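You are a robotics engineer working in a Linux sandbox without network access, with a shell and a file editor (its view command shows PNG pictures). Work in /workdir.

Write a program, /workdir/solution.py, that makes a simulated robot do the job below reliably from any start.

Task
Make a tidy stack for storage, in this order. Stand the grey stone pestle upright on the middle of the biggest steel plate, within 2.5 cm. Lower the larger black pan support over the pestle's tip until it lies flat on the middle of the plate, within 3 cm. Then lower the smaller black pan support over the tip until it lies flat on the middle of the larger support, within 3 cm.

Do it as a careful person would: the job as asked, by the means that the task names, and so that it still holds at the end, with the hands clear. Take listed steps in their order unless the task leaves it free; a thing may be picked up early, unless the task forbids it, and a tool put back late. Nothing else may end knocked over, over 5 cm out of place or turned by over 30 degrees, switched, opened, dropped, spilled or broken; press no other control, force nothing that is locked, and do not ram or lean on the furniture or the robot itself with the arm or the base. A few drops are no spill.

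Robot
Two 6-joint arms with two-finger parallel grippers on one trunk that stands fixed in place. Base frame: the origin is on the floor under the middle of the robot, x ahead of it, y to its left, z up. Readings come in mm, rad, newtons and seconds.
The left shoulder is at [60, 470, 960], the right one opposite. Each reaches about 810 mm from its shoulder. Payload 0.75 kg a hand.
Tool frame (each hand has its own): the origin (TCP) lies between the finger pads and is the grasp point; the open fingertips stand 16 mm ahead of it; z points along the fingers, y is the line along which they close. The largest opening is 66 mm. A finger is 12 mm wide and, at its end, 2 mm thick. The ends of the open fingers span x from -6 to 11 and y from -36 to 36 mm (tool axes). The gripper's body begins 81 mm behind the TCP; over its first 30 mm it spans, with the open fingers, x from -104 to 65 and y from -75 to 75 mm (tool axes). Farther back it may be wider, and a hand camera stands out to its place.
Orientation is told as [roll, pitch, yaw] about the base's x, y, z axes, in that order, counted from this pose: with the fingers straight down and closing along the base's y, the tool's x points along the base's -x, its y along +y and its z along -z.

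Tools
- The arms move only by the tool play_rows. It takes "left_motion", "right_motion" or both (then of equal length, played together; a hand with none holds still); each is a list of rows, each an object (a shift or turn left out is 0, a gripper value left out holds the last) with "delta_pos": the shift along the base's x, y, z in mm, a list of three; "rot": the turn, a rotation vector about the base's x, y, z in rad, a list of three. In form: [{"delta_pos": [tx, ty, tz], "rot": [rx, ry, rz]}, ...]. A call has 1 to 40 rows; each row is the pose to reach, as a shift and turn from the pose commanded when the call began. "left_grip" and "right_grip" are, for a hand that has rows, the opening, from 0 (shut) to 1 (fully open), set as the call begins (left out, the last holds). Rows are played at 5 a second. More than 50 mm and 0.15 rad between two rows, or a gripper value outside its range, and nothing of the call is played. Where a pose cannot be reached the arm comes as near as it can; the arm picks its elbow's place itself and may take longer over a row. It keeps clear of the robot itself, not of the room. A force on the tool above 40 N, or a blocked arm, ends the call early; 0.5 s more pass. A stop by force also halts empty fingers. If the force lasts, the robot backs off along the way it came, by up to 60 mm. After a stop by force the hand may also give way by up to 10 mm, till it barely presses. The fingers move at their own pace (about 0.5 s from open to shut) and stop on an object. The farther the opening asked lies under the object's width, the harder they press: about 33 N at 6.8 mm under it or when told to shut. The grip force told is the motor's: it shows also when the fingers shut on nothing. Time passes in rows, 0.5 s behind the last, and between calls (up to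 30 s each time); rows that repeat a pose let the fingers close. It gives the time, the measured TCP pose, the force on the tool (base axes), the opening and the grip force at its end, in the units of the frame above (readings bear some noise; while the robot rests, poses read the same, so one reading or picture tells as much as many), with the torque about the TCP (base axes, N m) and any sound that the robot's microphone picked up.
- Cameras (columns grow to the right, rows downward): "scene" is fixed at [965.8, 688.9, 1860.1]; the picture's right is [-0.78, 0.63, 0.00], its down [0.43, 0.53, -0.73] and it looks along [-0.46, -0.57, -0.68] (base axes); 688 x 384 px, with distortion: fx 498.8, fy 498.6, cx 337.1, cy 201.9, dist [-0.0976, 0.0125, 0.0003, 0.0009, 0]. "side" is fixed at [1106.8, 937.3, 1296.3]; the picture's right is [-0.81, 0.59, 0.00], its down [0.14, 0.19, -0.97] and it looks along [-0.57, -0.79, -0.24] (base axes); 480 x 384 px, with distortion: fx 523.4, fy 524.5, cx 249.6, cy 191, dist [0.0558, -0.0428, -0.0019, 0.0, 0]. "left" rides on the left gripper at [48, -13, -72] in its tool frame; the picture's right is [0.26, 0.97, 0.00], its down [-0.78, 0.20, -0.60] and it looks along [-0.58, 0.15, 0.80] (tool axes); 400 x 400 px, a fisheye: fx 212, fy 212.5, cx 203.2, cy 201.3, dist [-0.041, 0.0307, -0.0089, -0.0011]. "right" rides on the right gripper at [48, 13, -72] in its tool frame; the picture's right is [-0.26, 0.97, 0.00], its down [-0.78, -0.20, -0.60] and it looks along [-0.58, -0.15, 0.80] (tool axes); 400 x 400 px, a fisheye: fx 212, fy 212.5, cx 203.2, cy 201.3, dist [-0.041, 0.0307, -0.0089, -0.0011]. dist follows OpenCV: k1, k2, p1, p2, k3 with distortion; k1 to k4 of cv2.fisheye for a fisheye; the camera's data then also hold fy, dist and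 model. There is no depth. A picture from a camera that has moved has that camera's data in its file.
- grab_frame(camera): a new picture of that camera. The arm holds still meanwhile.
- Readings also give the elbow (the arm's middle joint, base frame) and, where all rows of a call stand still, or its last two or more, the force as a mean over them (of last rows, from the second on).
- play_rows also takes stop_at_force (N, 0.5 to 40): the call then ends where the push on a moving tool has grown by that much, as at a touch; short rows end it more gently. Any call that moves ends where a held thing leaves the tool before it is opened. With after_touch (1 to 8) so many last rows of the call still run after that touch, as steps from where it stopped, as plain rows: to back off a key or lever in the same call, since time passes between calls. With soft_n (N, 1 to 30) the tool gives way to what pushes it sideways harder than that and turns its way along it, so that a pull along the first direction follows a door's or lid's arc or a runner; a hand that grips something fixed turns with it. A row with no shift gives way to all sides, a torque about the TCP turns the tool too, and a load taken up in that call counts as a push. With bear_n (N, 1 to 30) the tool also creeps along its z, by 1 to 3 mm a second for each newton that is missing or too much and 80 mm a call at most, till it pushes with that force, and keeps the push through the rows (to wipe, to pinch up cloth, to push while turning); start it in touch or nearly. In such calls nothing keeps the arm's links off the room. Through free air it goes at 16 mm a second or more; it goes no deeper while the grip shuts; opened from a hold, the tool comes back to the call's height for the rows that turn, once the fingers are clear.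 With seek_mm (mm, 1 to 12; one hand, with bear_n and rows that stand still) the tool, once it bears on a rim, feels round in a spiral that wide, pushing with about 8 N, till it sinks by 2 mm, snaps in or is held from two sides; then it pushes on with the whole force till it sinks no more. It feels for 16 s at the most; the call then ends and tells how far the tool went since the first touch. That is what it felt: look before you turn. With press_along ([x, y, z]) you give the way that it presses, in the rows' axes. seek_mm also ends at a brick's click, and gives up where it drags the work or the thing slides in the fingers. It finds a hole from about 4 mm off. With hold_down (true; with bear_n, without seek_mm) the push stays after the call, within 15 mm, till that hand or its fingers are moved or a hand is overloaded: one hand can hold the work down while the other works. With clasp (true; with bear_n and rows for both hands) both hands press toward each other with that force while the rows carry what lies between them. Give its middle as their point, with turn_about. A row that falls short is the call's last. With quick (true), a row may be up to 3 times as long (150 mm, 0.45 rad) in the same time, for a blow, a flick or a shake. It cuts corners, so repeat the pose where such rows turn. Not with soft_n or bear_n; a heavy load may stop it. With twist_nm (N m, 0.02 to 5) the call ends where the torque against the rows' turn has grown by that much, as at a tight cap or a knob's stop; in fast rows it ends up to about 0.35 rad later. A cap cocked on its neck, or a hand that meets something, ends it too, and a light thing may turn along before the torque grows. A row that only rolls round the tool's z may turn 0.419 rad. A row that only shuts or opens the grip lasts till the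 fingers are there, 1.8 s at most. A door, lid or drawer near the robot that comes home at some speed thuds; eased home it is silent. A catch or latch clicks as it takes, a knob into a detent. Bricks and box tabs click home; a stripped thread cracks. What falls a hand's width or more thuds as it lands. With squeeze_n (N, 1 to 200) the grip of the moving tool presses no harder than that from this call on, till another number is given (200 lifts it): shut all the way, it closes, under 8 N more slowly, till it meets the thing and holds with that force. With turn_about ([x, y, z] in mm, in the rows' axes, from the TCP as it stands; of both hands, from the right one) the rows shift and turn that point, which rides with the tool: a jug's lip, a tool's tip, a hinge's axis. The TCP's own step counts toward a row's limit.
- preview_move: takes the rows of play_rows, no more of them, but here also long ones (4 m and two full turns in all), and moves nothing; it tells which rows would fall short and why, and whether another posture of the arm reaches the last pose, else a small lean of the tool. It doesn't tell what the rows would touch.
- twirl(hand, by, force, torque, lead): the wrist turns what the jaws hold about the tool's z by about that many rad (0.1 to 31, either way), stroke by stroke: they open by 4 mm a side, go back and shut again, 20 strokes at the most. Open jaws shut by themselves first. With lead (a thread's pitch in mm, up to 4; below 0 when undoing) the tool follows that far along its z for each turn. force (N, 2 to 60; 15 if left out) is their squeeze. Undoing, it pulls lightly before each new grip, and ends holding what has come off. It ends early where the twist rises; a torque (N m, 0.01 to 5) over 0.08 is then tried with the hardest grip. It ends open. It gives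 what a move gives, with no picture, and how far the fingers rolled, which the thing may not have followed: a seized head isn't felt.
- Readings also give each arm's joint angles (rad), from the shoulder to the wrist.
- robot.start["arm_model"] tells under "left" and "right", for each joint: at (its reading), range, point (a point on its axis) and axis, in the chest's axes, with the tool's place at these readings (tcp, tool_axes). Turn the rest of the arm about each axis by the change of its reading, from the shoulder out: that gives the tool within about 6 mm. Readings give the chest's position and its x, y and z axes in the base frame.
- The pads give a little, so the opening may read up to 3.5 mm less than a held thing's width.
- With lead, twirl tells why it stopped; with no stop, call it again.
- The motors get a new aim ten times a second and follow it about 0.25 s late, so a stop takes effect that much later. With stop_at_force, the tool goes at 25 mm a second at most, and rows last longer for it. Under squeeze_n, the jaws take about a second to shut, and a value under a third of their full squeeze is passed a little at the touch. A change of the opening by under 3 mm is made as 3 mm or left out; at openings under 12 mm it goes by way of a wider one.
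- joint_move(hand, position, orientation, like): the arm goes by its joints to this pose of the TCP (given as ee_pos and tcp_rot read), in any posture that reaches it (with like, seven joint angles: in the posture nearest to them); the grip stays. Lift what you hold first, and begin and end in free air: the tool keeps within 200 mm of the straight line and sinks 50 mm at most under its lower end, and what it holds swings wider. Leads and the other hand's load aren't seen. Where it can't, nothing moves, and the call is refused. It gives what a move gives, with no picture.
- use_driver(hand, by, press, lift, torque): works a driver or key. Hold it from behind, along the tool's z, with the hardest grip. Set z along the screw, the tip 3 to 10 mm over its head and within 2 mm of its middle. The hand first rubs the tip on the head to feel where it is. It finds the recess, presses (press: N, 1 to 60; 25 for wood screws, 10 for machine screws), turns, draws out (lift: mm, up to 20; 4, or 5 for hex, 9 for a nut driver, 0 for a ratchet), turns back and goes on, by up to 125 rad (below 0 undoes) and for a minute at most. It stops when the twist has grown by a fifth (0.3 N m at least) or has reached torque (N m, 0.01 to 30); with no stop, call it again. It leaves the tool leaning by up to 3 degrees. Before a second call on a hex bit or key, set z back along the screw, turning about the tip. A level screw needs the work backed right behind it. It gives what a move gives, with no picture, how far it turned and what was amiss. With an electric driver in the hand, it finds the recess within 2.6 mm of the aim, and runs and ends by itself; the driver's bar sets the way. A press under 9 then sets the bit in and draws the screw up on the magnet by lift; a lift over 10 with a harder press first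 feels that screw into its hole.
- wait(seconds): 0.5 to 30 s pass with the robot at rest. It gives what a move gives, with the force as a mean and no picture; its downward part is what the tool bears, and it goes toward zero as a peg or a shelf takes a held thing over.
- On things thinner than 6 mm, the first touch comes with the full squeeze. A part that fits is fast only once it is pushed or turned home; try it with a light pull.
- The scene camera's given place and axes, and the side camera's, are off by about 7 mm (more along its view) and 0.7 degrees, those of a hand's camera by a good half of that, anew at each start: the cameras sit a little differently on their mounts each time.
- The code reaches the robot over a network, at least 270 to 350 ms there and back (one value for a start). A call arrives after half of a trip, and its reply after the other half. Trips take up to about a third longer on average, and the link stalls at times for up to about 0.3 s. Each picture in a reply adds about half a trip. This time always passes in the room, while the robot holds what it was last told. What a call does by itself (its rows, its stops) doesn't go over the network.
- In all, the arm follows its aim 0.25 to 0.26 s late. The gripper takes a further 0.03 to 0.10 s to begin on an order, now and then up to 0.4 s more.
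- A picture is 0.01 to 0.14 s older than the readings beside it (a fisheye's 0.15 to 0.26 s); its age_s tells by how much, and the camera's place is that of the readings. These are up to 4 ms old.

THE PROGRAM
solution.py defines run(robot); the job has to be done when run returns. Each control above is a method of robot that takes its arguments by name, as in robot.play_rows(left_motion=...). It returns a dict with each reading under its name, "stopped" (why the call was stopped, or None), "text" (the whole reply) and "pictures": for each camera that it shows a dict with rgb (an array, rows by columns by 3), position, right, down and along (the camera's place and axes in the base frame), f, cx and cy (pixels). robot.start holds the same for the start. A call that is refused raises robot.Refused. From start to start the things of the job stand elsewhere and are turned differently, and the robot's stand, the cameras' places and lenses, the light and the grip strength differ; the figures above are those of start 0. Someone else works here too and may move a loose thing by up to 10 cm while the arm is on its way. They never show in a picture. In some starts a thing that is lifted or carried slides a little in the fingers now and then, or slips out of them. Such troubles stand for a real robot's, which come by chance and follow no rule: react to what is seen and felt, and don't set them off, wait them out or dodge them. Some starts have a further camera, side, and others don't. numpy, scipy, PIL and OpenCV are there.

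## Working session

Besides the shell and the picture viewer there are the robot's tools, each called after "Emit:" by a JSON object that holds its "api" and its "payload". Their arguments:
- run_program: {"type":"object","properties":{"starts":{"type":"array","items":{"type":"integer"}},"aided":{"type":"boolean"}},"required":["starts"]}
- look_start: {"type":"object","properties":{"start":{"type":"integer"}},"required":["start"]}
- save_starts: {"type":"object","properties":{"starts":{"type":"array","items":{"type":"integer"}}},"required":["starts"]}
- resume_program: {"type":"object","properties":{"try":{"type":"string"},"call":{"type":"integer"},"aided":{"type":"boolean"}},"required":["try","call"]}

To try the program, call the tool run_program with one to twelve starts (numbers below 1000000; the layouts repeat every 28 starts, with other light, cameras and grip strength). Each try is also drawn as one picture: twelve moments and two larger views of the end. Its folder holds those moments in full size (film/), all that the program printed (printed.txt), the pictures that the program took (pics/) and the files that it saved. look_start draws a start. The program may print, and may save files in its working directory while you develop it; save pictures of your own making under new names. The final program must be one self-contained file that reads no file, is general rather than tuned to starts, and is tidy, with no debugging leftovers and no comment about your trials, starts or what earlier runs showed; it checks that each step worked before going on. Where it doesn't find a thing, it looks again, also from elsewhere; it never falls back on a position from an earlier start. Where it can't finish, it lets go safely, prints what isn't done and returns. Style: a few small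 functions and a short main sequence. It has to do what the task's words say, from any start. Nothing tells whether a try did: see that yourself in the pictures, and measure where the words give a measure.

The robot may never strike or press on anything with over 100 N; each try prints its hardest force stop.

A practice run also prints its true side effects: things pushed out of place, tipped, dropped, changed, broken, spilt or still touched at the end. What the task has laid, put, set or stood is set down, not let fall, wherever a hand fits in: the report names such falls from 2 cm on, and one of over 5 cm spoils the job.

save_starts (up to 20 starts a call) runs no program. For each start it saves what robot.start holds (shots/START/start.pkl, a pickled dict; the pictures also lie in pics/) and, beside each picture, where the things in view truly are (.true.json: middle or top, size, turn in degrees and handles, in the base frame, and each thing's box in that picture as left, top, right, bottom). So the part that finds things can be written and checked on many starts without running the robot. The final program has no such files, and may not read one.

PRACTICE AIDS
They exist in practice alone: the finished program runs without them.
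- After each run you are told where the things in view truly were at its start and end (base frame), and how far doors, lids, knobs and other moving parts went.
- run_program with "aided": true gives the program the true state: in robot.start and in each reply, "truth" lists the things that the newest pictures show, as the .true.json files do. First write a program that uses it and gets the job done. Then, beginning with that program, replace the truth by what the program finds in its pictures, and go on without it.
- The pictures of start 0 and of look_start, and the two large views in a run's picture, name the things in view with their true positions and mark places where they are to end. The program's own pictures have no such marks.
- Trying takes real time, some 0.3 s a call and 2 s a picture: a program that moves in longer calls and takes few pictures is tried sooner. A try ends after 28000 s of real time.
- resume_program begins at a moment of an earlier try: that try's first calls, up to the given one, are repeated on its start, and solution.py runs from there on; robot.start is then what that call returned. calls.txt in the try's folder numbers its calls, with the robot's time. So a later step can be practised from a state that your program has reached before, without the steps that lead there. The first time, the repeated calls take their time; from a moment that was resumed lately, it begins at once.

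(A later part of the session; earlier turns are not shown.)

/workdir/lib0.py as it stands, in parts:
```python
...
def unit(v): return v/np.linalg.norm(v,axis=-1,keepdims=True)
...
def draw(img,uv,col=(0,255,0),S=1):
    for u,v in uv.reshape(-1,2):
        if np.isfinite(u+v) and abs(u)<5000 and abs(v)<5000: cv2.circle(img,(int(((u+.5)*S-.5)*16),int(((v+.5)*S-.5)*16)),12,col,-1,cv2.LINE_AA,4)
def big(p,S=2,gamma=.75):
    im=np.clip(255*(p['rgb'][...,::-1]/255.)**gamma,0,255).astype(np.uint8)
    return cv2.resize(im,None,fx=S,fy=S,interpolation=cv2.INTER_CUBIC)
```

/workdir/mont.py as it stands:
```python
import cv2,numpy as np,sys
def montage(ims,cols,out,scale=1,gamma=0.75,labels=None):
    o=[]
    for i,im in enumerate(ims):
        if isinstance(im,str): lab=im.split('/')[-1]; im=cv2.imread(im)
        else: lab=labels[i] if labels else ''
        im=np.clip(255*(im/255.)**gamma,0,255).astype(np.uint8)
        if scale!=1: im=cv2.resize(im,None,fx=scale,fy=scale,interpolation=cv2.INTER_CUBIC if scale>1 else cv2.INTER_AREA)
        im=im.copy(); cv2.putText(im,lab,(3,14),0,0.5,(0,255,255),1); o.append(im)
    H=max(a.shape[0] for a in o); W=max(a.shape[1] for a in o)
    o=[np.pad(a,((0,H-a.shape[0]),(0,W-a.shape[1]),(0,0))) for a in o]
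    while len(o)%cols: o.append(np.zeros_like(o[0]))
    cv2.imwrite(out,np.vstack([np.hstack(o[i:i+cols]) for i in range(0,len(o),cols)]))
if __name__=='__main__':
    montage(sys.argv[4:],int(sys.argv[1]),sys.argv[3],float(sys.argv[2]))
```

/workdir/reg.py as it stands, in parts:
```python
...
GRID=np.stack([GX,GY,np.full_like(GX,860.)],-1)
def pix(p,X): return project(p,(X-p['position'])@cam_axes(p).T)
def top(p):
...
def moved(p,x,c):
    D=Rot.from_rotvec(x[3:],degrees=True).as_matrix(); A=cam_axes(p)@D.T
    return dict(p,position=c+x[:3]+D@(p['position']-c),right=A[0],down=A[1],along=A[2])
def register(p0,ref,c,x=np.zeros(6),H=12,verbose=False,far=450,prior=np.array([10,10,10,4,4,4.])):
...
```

```bash
cd /workdir; cat > cal1.py <<'E'
from reg import *
from mont import montage
L=pickle.load(open('runs/003_start0/log.pkl','rb'))
ref=top(pickle.load(open(f'shots/7/start.pkl','rb'))['pictures']['scene'])[0]
V={};x=np.zeros(6)
for e in L:
    if e['cam'] not in('left','right') or e['tag']=='start':continue
    p=e['reply']['pictures'][e['cam']]; c=np.array(e['last'][e['cam']+'_ee_pos'])
    if e['tag']!='small3': x=np.zeros(6)
    x,n,_=register(p,ref,c,x); print(e['tag'],x.round(1),n)
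    if n>100: V[e['tag']]=moved(p,x,c)
pickle.dump(V,open('V.pkl','wb'))
E
python3 cal1.py >/dev/null
cat > cal2.py <<'E'
from reg import *
from mont import montage
V=pickle.load(open('V.pkl','rb'))
def plane(p,o,u,v,ur,vr,res):
    a,b=np.meshgrid(np.arange(*ur,res),np.arange(*vr,res))
    X=o+a[...,None]*u+b[...,None]*v
    im=cv2.remap(p['rgb'][...,::-1].copy(),pix(p,X).astype(np.float32),None,cv2.INTER_CUBIC)
    for t in range(int(np.ceil(ur[0]/10))*10,ur[1],10):
        for s in range(int(np.ceil(vr[0]/10))*10,vr[1],10):
            cv2.circle(im,(int((t-ur[0])/res),int((s-vr[0])/res)),1,(0,255,255) if t and s else (0,0,255),-1)
    return im
ex,ey,ez=np.eye(3)
if __name__=='__main__':
  ims=[plane(V[t],np.array([425,-334,868.]),ey,ex,(-110,110),(-110,110),.3) for t in('big0','r1')]+[plane(V[t],np.array([461,263,868.]),ey,ex,(-110,110),(-110,110),.3) for t in('small0','pes0')]
  montage(ims,2,'v/a.png')
E
python3 cal2.py
```

```text
(no output)
```

View /workdir/v/a.png

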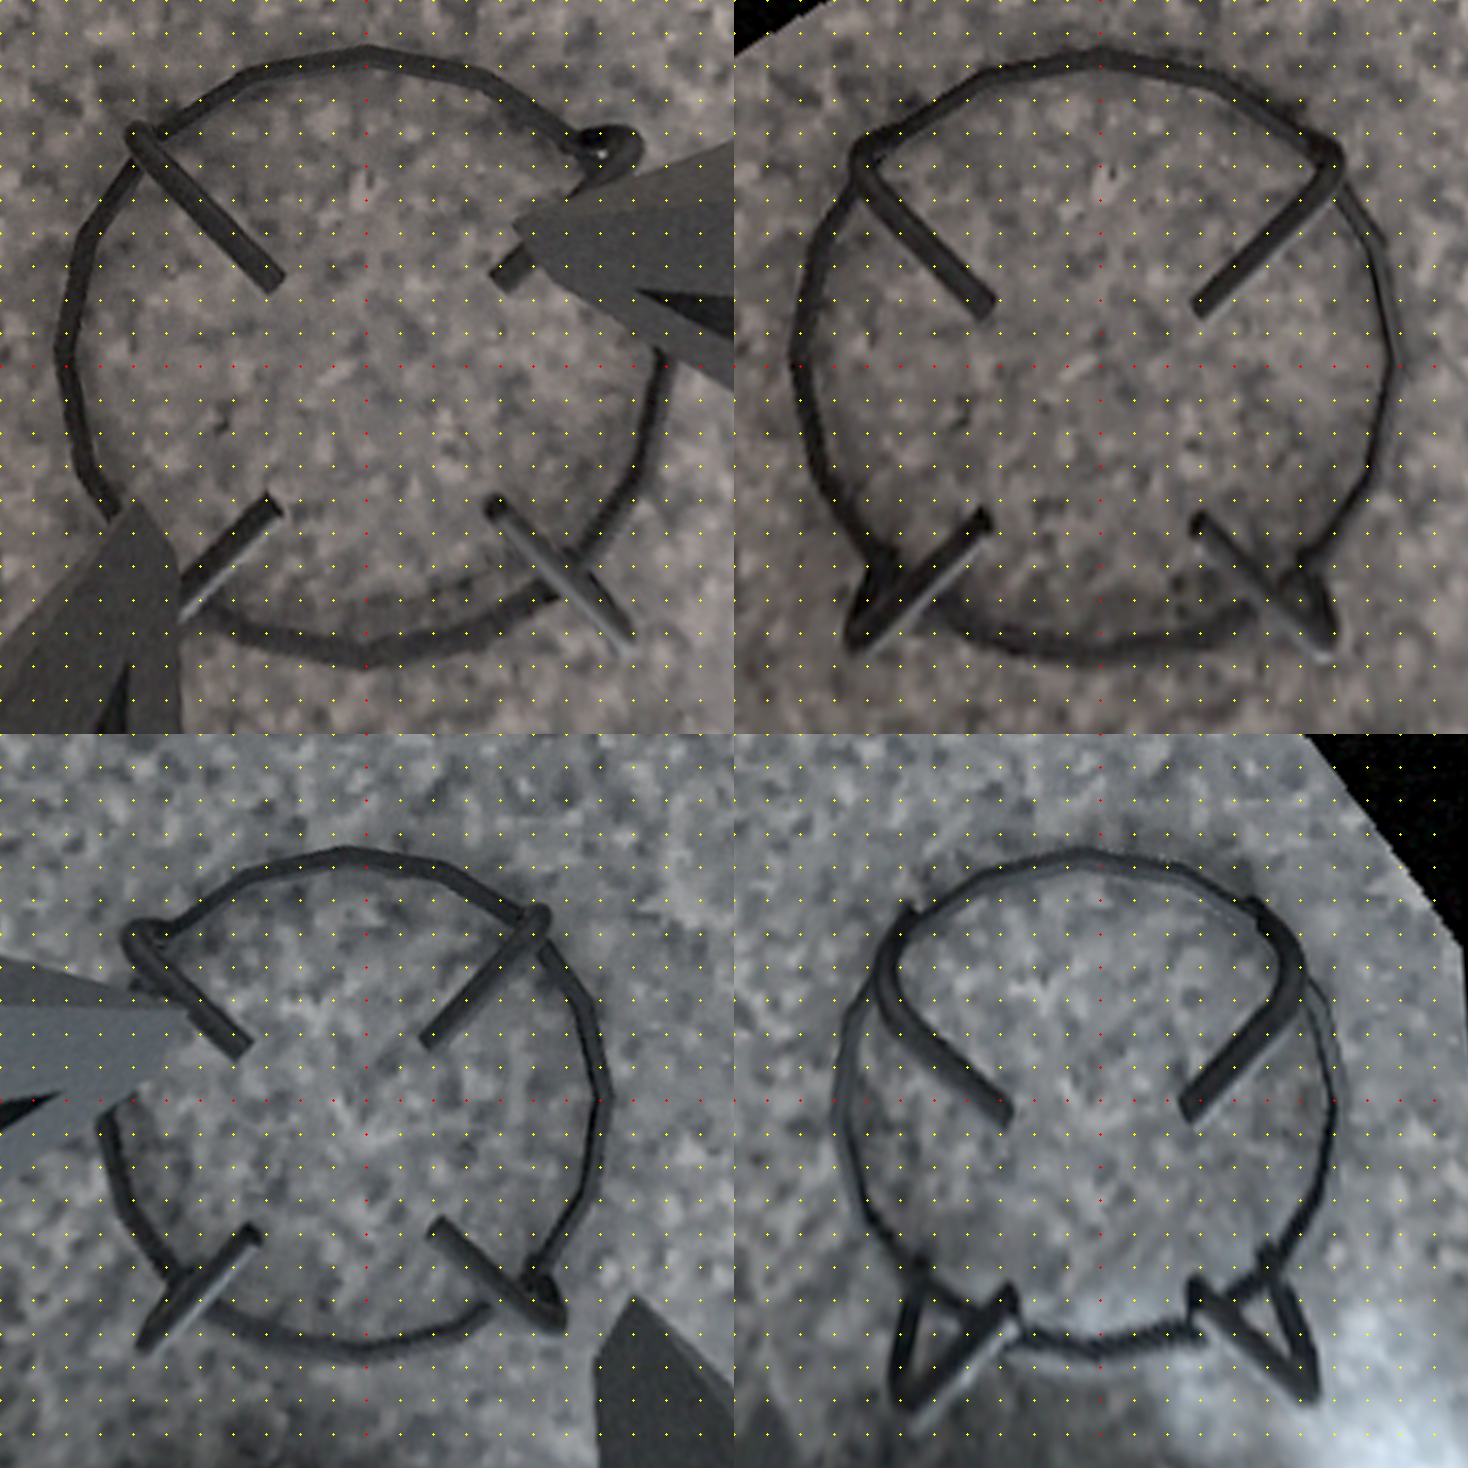

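```bash
cd /workdir; cat > cal3.py <<'E'
from cal2 import *
d=lambda a:np.array([np.cos(np.radians(a)),np.sin(np.radians(a)),0])
B=np.array([425,-334,860.]);S=np.array([461,263,860.])
ims=[plane(V[t],o,d(a),-ez,(-110,110),(-50,10),.15) for t,o,a in(('big5',B,135),('big3',B,135),('big3',B,45),('small1',S,48),('small2',S,48),('pes2',S,48))]
montage(ims[:4],1,'v/a.png')
P=np.array([392,122,860.]); ims=[]
for t in('pes1','pes2','small2'):
    v=unit((P-V[t]['position'])*[1,1,0]); ims.append(plane(V[t],P,np.cross(v,ez),-ez,(-40,40),(-170,20),.17))
montage(ims,3,'v/b.png')
E
python3 cal3.py
```

```text
(no output)
```

View /workdir/v/a.png

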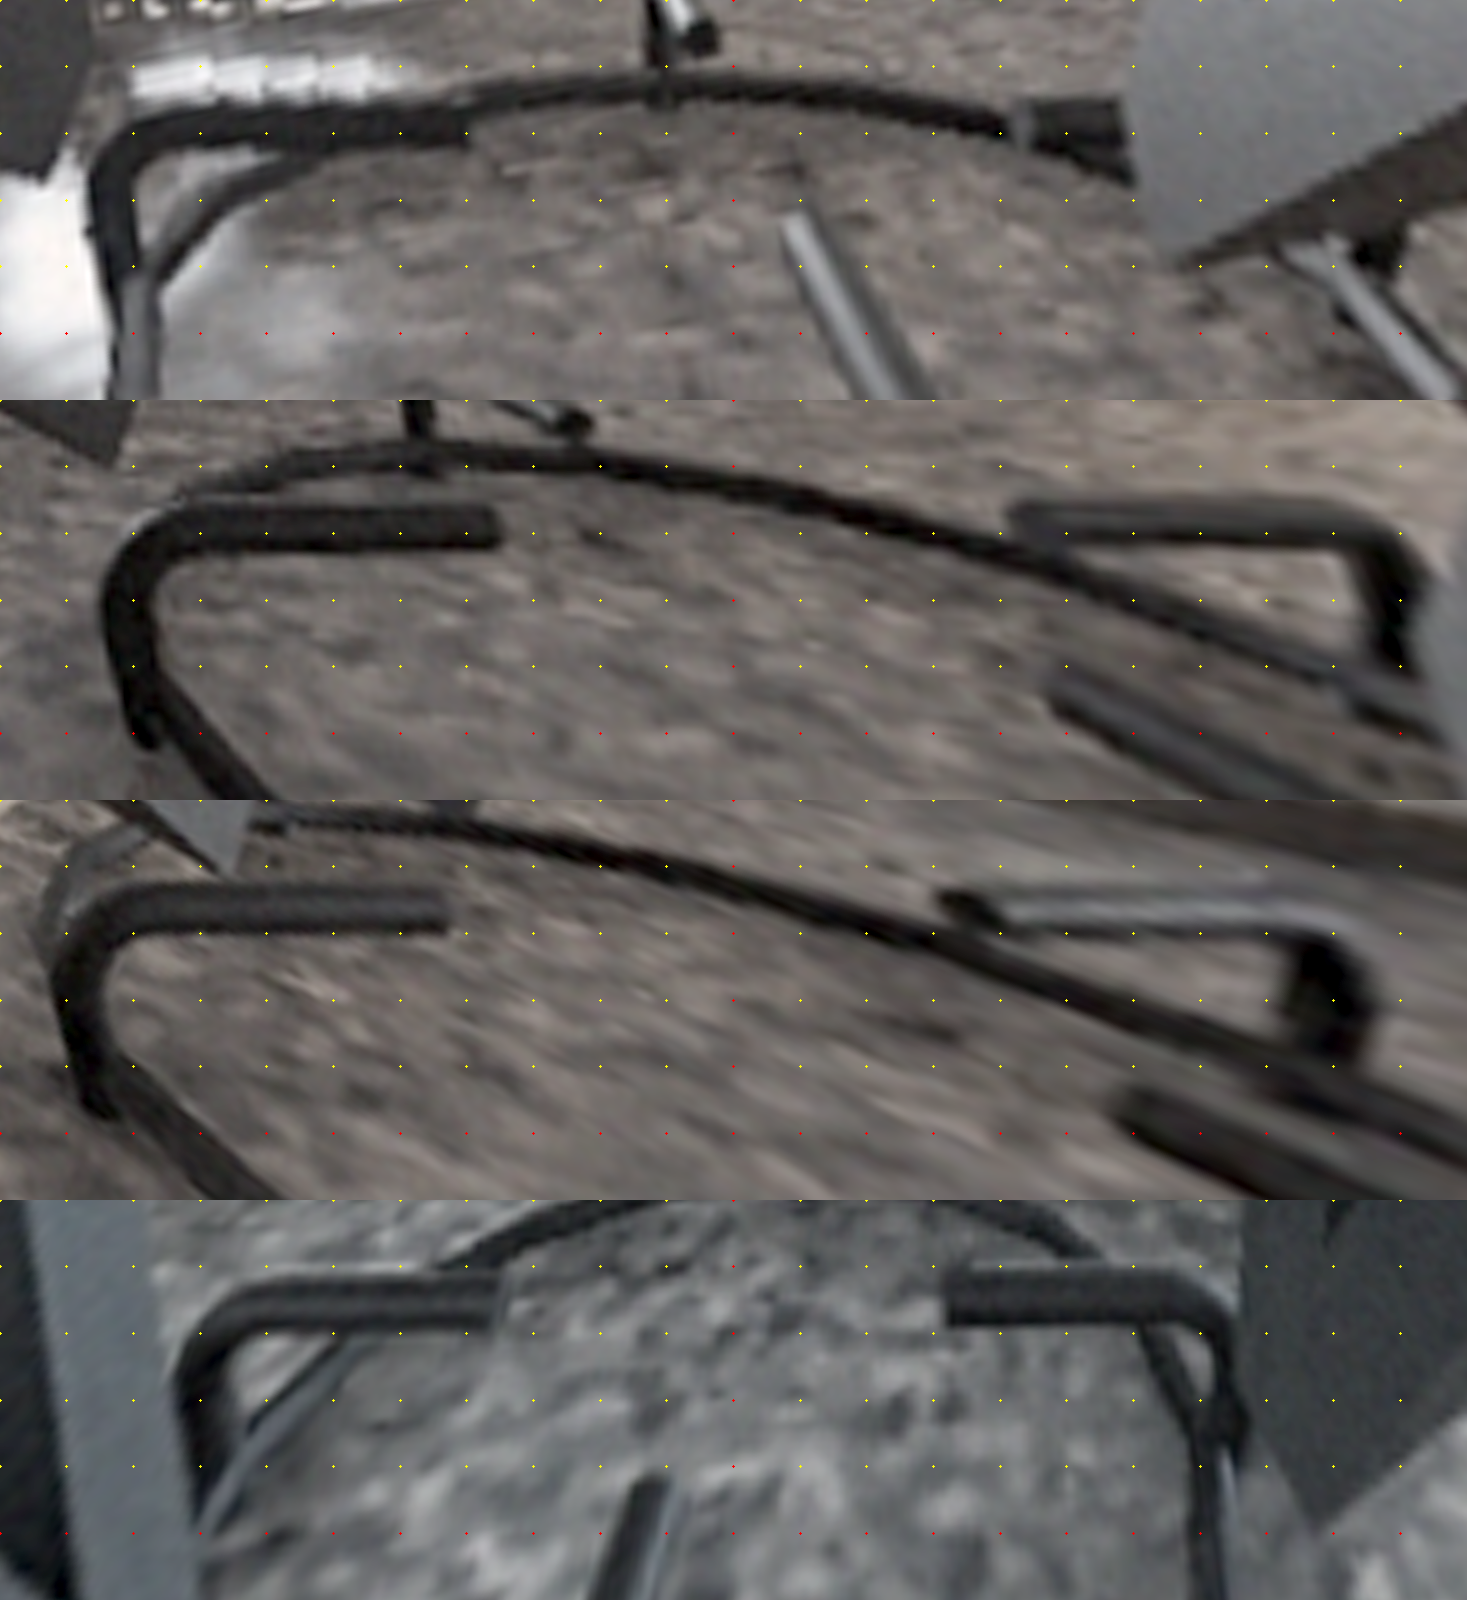

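View /workdir/v/b.png

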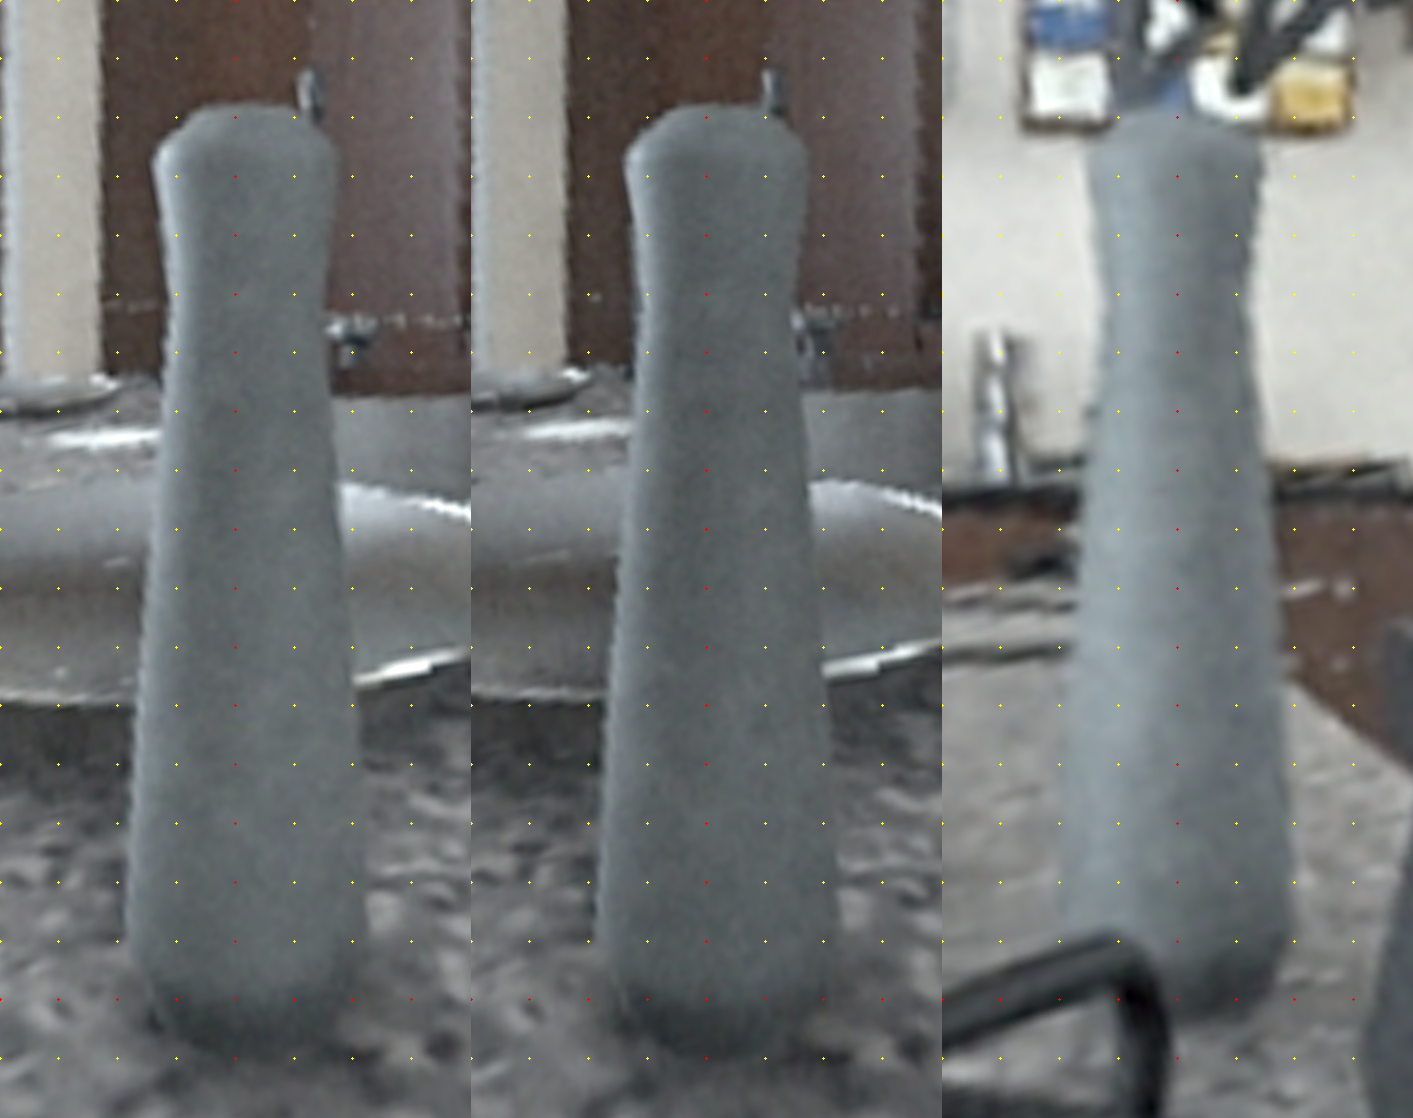

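```bash
cd /workdir; cat > f1.py <<'E'
from reg import *
from mont import montage
ims=[];ims2=[]
for s in range(40):
    d=pickle.load(open(f'shots/{s}/start.pkl','rb')); P=d['pictures']
    p=P['left']
    if s<12:
        print(s,[(c,P[c]['rgb'].shape[:2],P[c]['f'],P[c]['cx'],P[c]['cy'],P[c]['model']) for c in P if c!='right'],d['left_width'])
        R=Rot.from_euler('xyz',d['left_tcp_rot']).as_matrix()@np.diag([-1,1,-1]); t=np.array(d['left_ee_pos'])
        print('   ',((p['position']-t)@R).round(1),(p['along']@R).round(2),(p['right']@R).round(2))
        im=big(p,1); draw(im,pix(p,t+np.array([[x,y,16] for x in(-6,0,6) for y in(-33,33)])@R.T)); ims.append(im)
    if s<28:
        uv=pix(P['scene'],GRID[::2,::2]).astype(np.float32); ims2.append(cv2.remap(P['scene']['rgb'][...,::-1].copy(),uv,None,cv2.INTER_LINEAR))
montage(ims,4,'v/a.png',1,1); montage(ims2,4,'v/b.png',1)
E
python3 f1.py
```

```text
0 [('scene', (384, 688), 498.8, 337.1, 201.9, 'radial'), ('left', (400, 400), 212.0, 203.2, 201.3, 'fisheye'), ('side', (384, 480), 523.4, 249.6, 191.0, 'radial')] 66.1
    [ 48.8 -13.2 -72.6] [-0.58  0.15  0.8 ] [0.26 0.97 0.  ]
1 [('scene', (384, 688), 417.2, 337.1, 201.9, 'radial'), ('left', (400, 400), 212.0, 203.2, 201.3, 'fisheye'), ('side', (384, 480), 513.7, 249.6, 191.0, 'radial')] 66.0
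    [ 47.5 -13.5 -72.5] [-0.58  0.15  0.8 ] [ 0.26  0.97 -0.  ]
2 [('scene', (384, 688), 413.2, 337.1, 201.9, 'radial'), ('left', (400, 400), 212.0, 203.2, 201.3, 'fisheye'), ('side', (384, 480), 500.4, 249.6, 191.0, 'radial')] 66.1
    [ 47.1 -13.  -72.6] [-0.58  0.15  0.8 ] [0.26 0.97 0.  ]
3 [('scene', (384, 688), 488.1, 337.1, 201.9, 'radial'), ('left', (400, 400), 212.0, 203.2, 201.3, 'fisheye'), ('side', (384, 480), 400.5, 249.6, 191.0, 'radial')] 65.9
    [ 48.1 -12.6 -69.9] [-0.58  0.15  0.8 ] [ 0.26  0.97 -0.  ]
4 [('scene', (384, 688), 498.8, 337.1, 201.9, 'radial'), ('left', (400, 400), 212.0, 203.2, 201.3, 'fisheye'), ('side', (384, 480), 421.7, 249.6, 191.0, 'radial')] 65.9
    [ 47.5 -12.7 -72.3] [-0.58  0.15  0.8 ] [ 0.25  0.97 -0.  ]
5 [('scene', (384, 688), 414.8, 337.1, 201.9, 'radial'), ('left', (400, 400), 212.0, 203.2, 201.3, 'fisheye'), ('side', (384, 480), 490.8, 249.6, 191.0, 'radial')] 66.0
    [ 47.8 -13.5 -72.4] [-0.58  0.15  0.8 ] [ 0.26  0.97 -0.  ]
6 [('scene', (384, 688), 429.9, 337.1, 201.9, 'radial'), ('left', (400, 400), 212.0, 203.2, 201.3, 'fisheye'), ('side', (384, 480), 464.5, 249.6, 191.0, 'radial')] 66.0
    [ 47.7 -12.1 -72.2] [-0.58  0.15  0.8 ] [ 0.26  0.97 -0.  ]
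7 [('scene', (384, 688), 470.7, 337.1, 201.9, 'radial'), ('left', (400, 400), 212.0, 203.2, 201.3, 'fisheye'), ('side', (384, 480), 508.3, 249.6, 191.0, 'radial')] 65.9
    [ 47.4 -13.  -72.8] [-0.58  0.15  0.8 ] [ 0.26  0.97 -0.  ]
8 [('scene', (384, 688), 498.8, 337.1, 201.9, 'radial'), ('left', (400, 400), 212.0, 203.2, 201.3, 'fisheye'), ('side', (384, 480), 488.9, 249.6, 191.0, 'radial')] 66.0
    [ 47.3 -11.6 -72.4] [-0.58  0.15  0.8 ] [ 0.26  0.97 -0.  ]
9 [('scene', (384, 688), 498.8, 337.1, 201.9, 'radial'), ('left', (400, 400), 212.0, 203.2, 201.3, 'fisheye'), ('side', (384, 480), 440.8, 249.6, 191.0, 'radial')] 66.0
    [ 49.3 -13.1 -72.4] [-0.58  0.15  0.8 ] [ 0.25  0.97 -0.  ]
10 [('scene', (384, 688), 464.5, 337.1, 201.9, 'radial'), ('left', (400, 400), 212.0, 203.2, 201.3, 'fisheye'), ('side', (384, 480), 495.4, 249.6, 191.0, 'radial')] 65.9
    [ 47.7 -13.2 -72.6] [-0.58  0.15  0.8 ] [0.26 0.97 0.  ]
11 [('scene', (384, 688), 423.0, 337.1, 201.9, 'radial'), ('left', (400, 400), 212.0, 203.2, 201.3, 'fisheye'), ('side', (384, 480), 523.4, 249.6, 191.0, 'radial')] 66.0
    [ 47.  -12.8 -72.5] [-0.58  0.15  0.8 ] [ 0.26  0.97 -0.  ]
```

View /workdir/v/a.png

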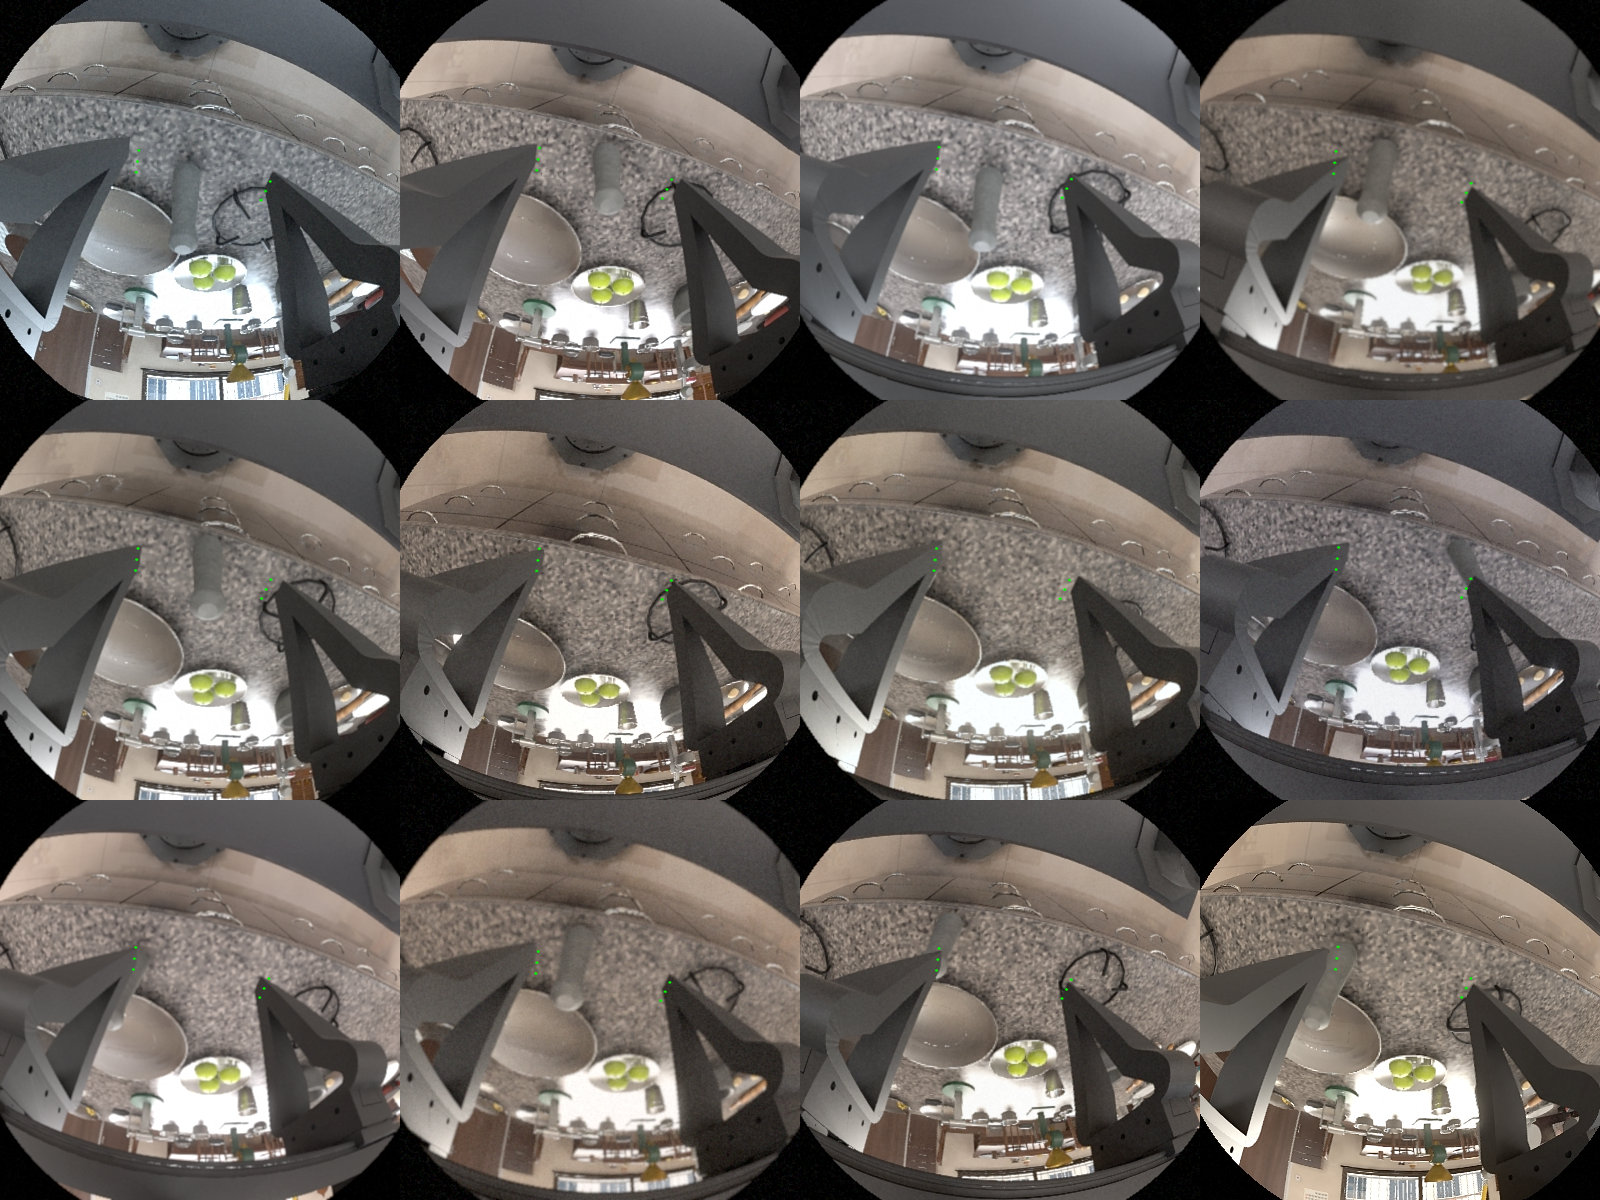

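View /workdir/v/b.png

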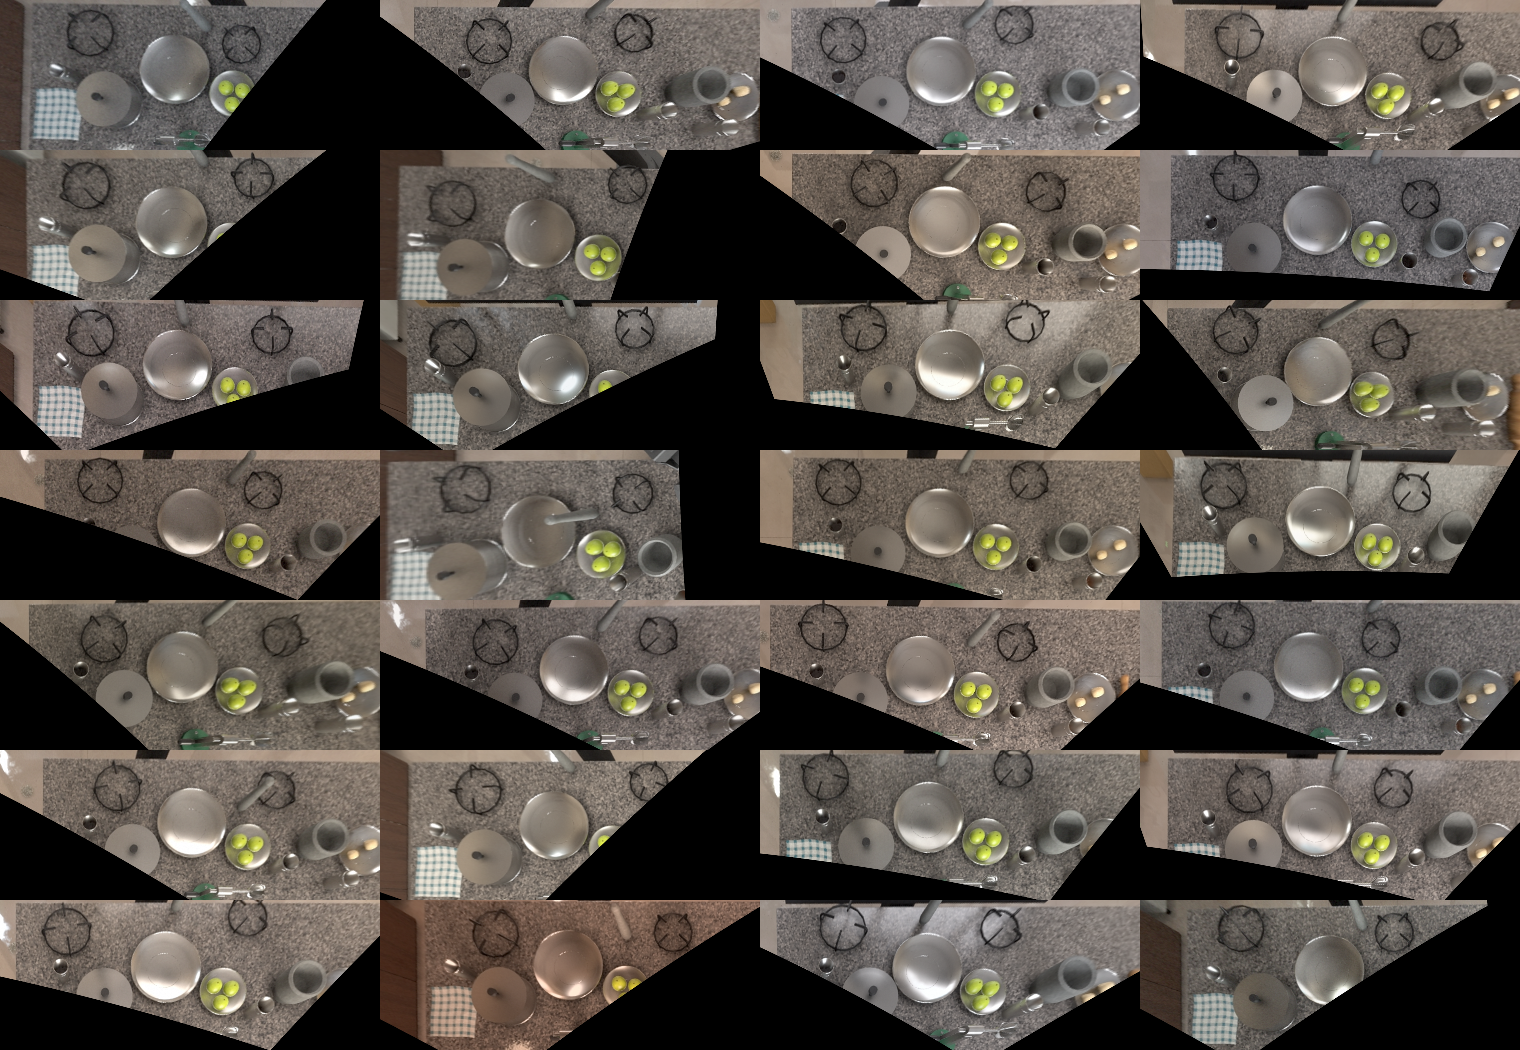

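```bash
cd /workdir; cat > f2.py <<'E'
from reg import *
from mont import montage
ims=[]
for s,h in((8,'left'),(10,'left'),(5,'right'),(9,'right')):
    p=pickle.load(open(f'shots/{s}/start.pkl','rb'))['pictures'][h]
    im=big(p,2,.6)[200:]
    for u in range(0,400,20):
        for v in range(100,400,20): cv2.circle(im,(2*u,2*v-200),1+(u%100==0 and v%100==0)*2,(0,255,255),-1)
    ims.append(im)
montage(ims,2,'v/a.png',1,1)
E
python3 f2.py
```

```text
(no output)
```

View /workdir/v/a.png

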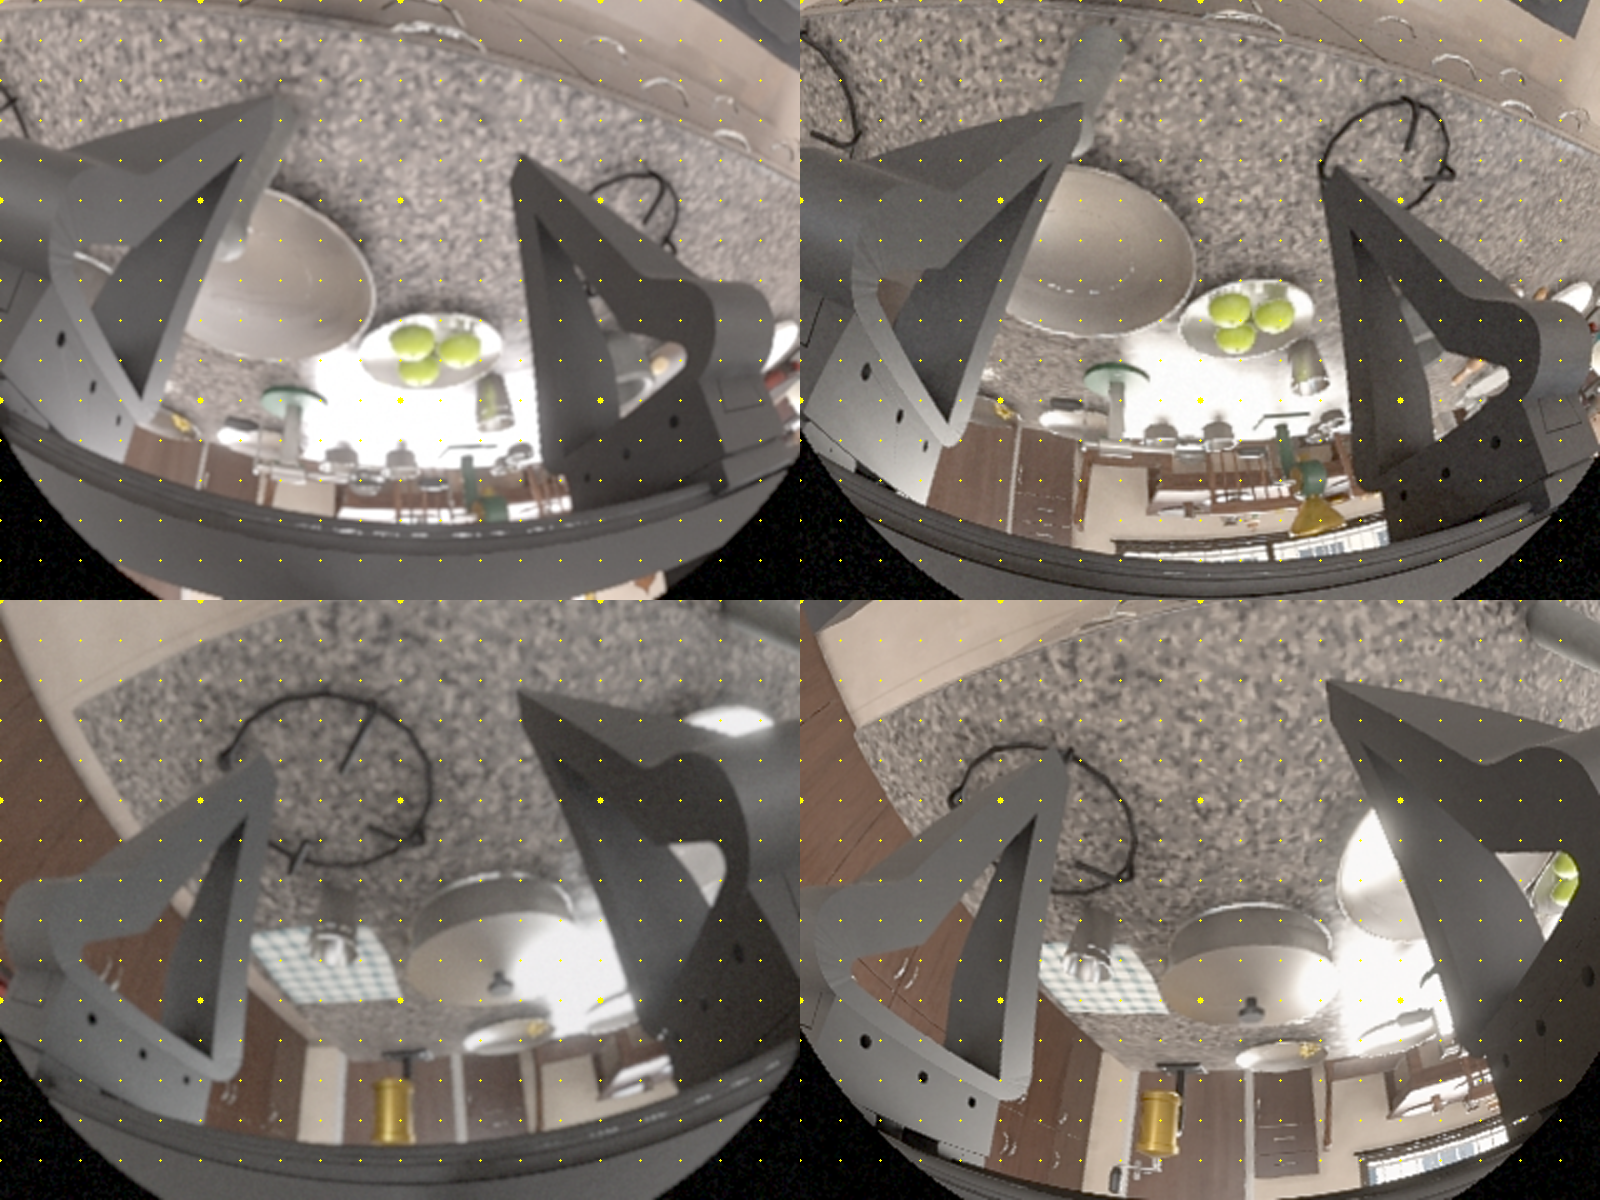

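```bash
cd /workdir; cat > f3.py <<'E'
from cal2 import *
ims=[]
for s,h in((2,'left'),(10,'left'),(5,'right'),(9,'right'),(4,'left')):
    d=pickle.load(open(f'shots/{s}/start.pkl','rb'));p=d['pictures'][h]
    R=Rot.from_euler('xyz',d[h+'_tcp_rot']).as_matrix()@np.diag([-1,1,-1]); t=np.array(d[h+'_ee_pos'])
    for sg in(-1,1):
        ims.append(plane(p,t+sg*33*R[:,1],R[:,0],R[:,2],(-40,40),(-80,30),.25))
montage(ims[0::2]+ims[1::2],5,'v/a.png',1,.6)
E
python3 f3.py
```

```text
(no output)
```

View /workdir/v/a.png

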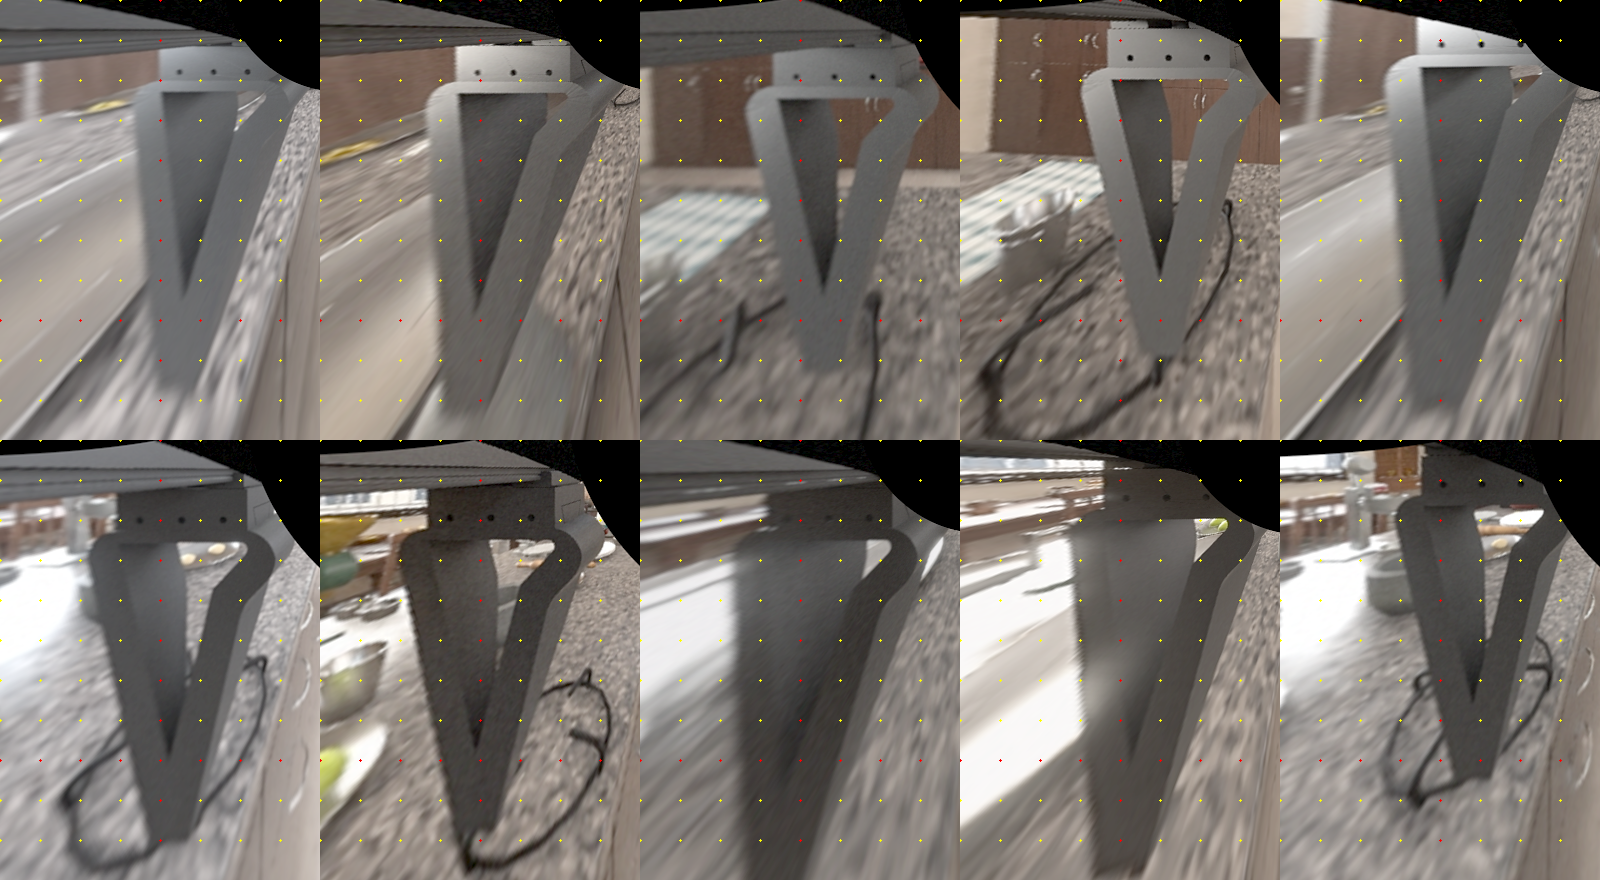

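```bash
cd /workdir; cat > f4.py <<'E'
from cal2 import *
obs={(8,'left'):{-1:dict(tp=(277,95),ap=(243,157),bc=(140,400),s1=(61,339),s2=(93,386),s3=(118,421)),1:dict(tp=(521,153),tm=(511,180),ap=(537,215),s1=(674,421),s2=(626,454),o=(690,281),e=(543,450))},
(10,'left'):{-1:dict(tp=(280,102),ap=(250,172),bc=(149,424),s1=(65,372),s2=(100,415),s3=(126,445)),1:dict(tp=(533,165),tm=(524,195),ap=(552,228),s1=(696,442),s2=(645,472),s3=(604,496))},
(5,'right'):{-1:dict(tp=(262,160),tm=(275,185),ap=(245,216),bc=(212,462),s1=(92,418),s2=(143,454),s3=(187,480)),1:dict(tp=(519,90),tm=(521,125),s1=(738,351),s2=(704,405))},
(9,'right'):{-1:dict(tp=(255,150),tm=(267,175),ap=(237,213),bc=(201,480),s1=(66,441),s2=(123,477),s3=(172,502)),1:dict(tp=(527,81),tm=(530,116),ap=(558,140),s1=(788,375),s2=(740,428),s3=(705,458))}}
names=['tp','tm','ap','bc','s1','s2','s3']
x0=np.array([[6,33,16],[-6,33,16],[0,33,-5],[-10,33,-55],[15,33,-60],[5,33,-60],[-5,33,-60]],float)
C=[]
for (s,h) in obs:
    d=pickle.load(open(f'shots/{s}/start.pkl','rb'));p=d['pictures'][h]
    R=Rot.from_euler('xyz',d[h+'_tcp_rot']).as_matrix()@np.diag([-1,1,-1]); t=np.array(d[h+'_ee_pos'])
    C.append((p,R,t))
def res(x):
    P=x[:21].reshape(7,3); O=x[21:].reshape(4,6); r=[(O/[2.3,2.3,2.3,.25,.25,.25]).ravel()*.7,[(P[0,1]-33)/.5]]
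    for (p,R,t),o,ob in zip(C,O,obs.values()):
        q=moved(p,np.r_[R@o[:3],o[3:]],p['position'])
        for sg in ob:
            for n,uv in ob[sg].items():
                if n in names: r.append(pix(q,t+R@(P[names.index(n)]*[1,sg,1]))-[uv[0]/2-.25,uv[1]/2+100-.25])
    return np.concatenate(r)
f=least_squares(res,np.r_[x0.ravel(),np.zeros(24)],loss='soft_l1')
print(f.x[:21].reshape(7,3).round(1),f.x[21:].reshape(4,6).round(1),np.std(f.fun[25:]))
E
python3 f4.py
```

```text
[[  5.6  32.9  18.7]
 [ -1.2  31.5  14.5]
 [  1.5  33.2  -2.4]
 [-18.1  38.8 -52.1]
 [ 10.1  39.7 -58.5]
 [ -1.3  39.4 -58.6]
 [-12.7  39.2 -58.5]] [[ 3.5  1.  -3.7  0.1 -0.2 -0.1]
 [ 2.7 -0.2  0.  -0.1  0.2 -0.1]
 [-1.8  3.2 -0.4  0.1  0.4 -0.1]
 [-6.   2.6  5.8 -0.  -0.3  0. ]] 0.7825450479127442
```

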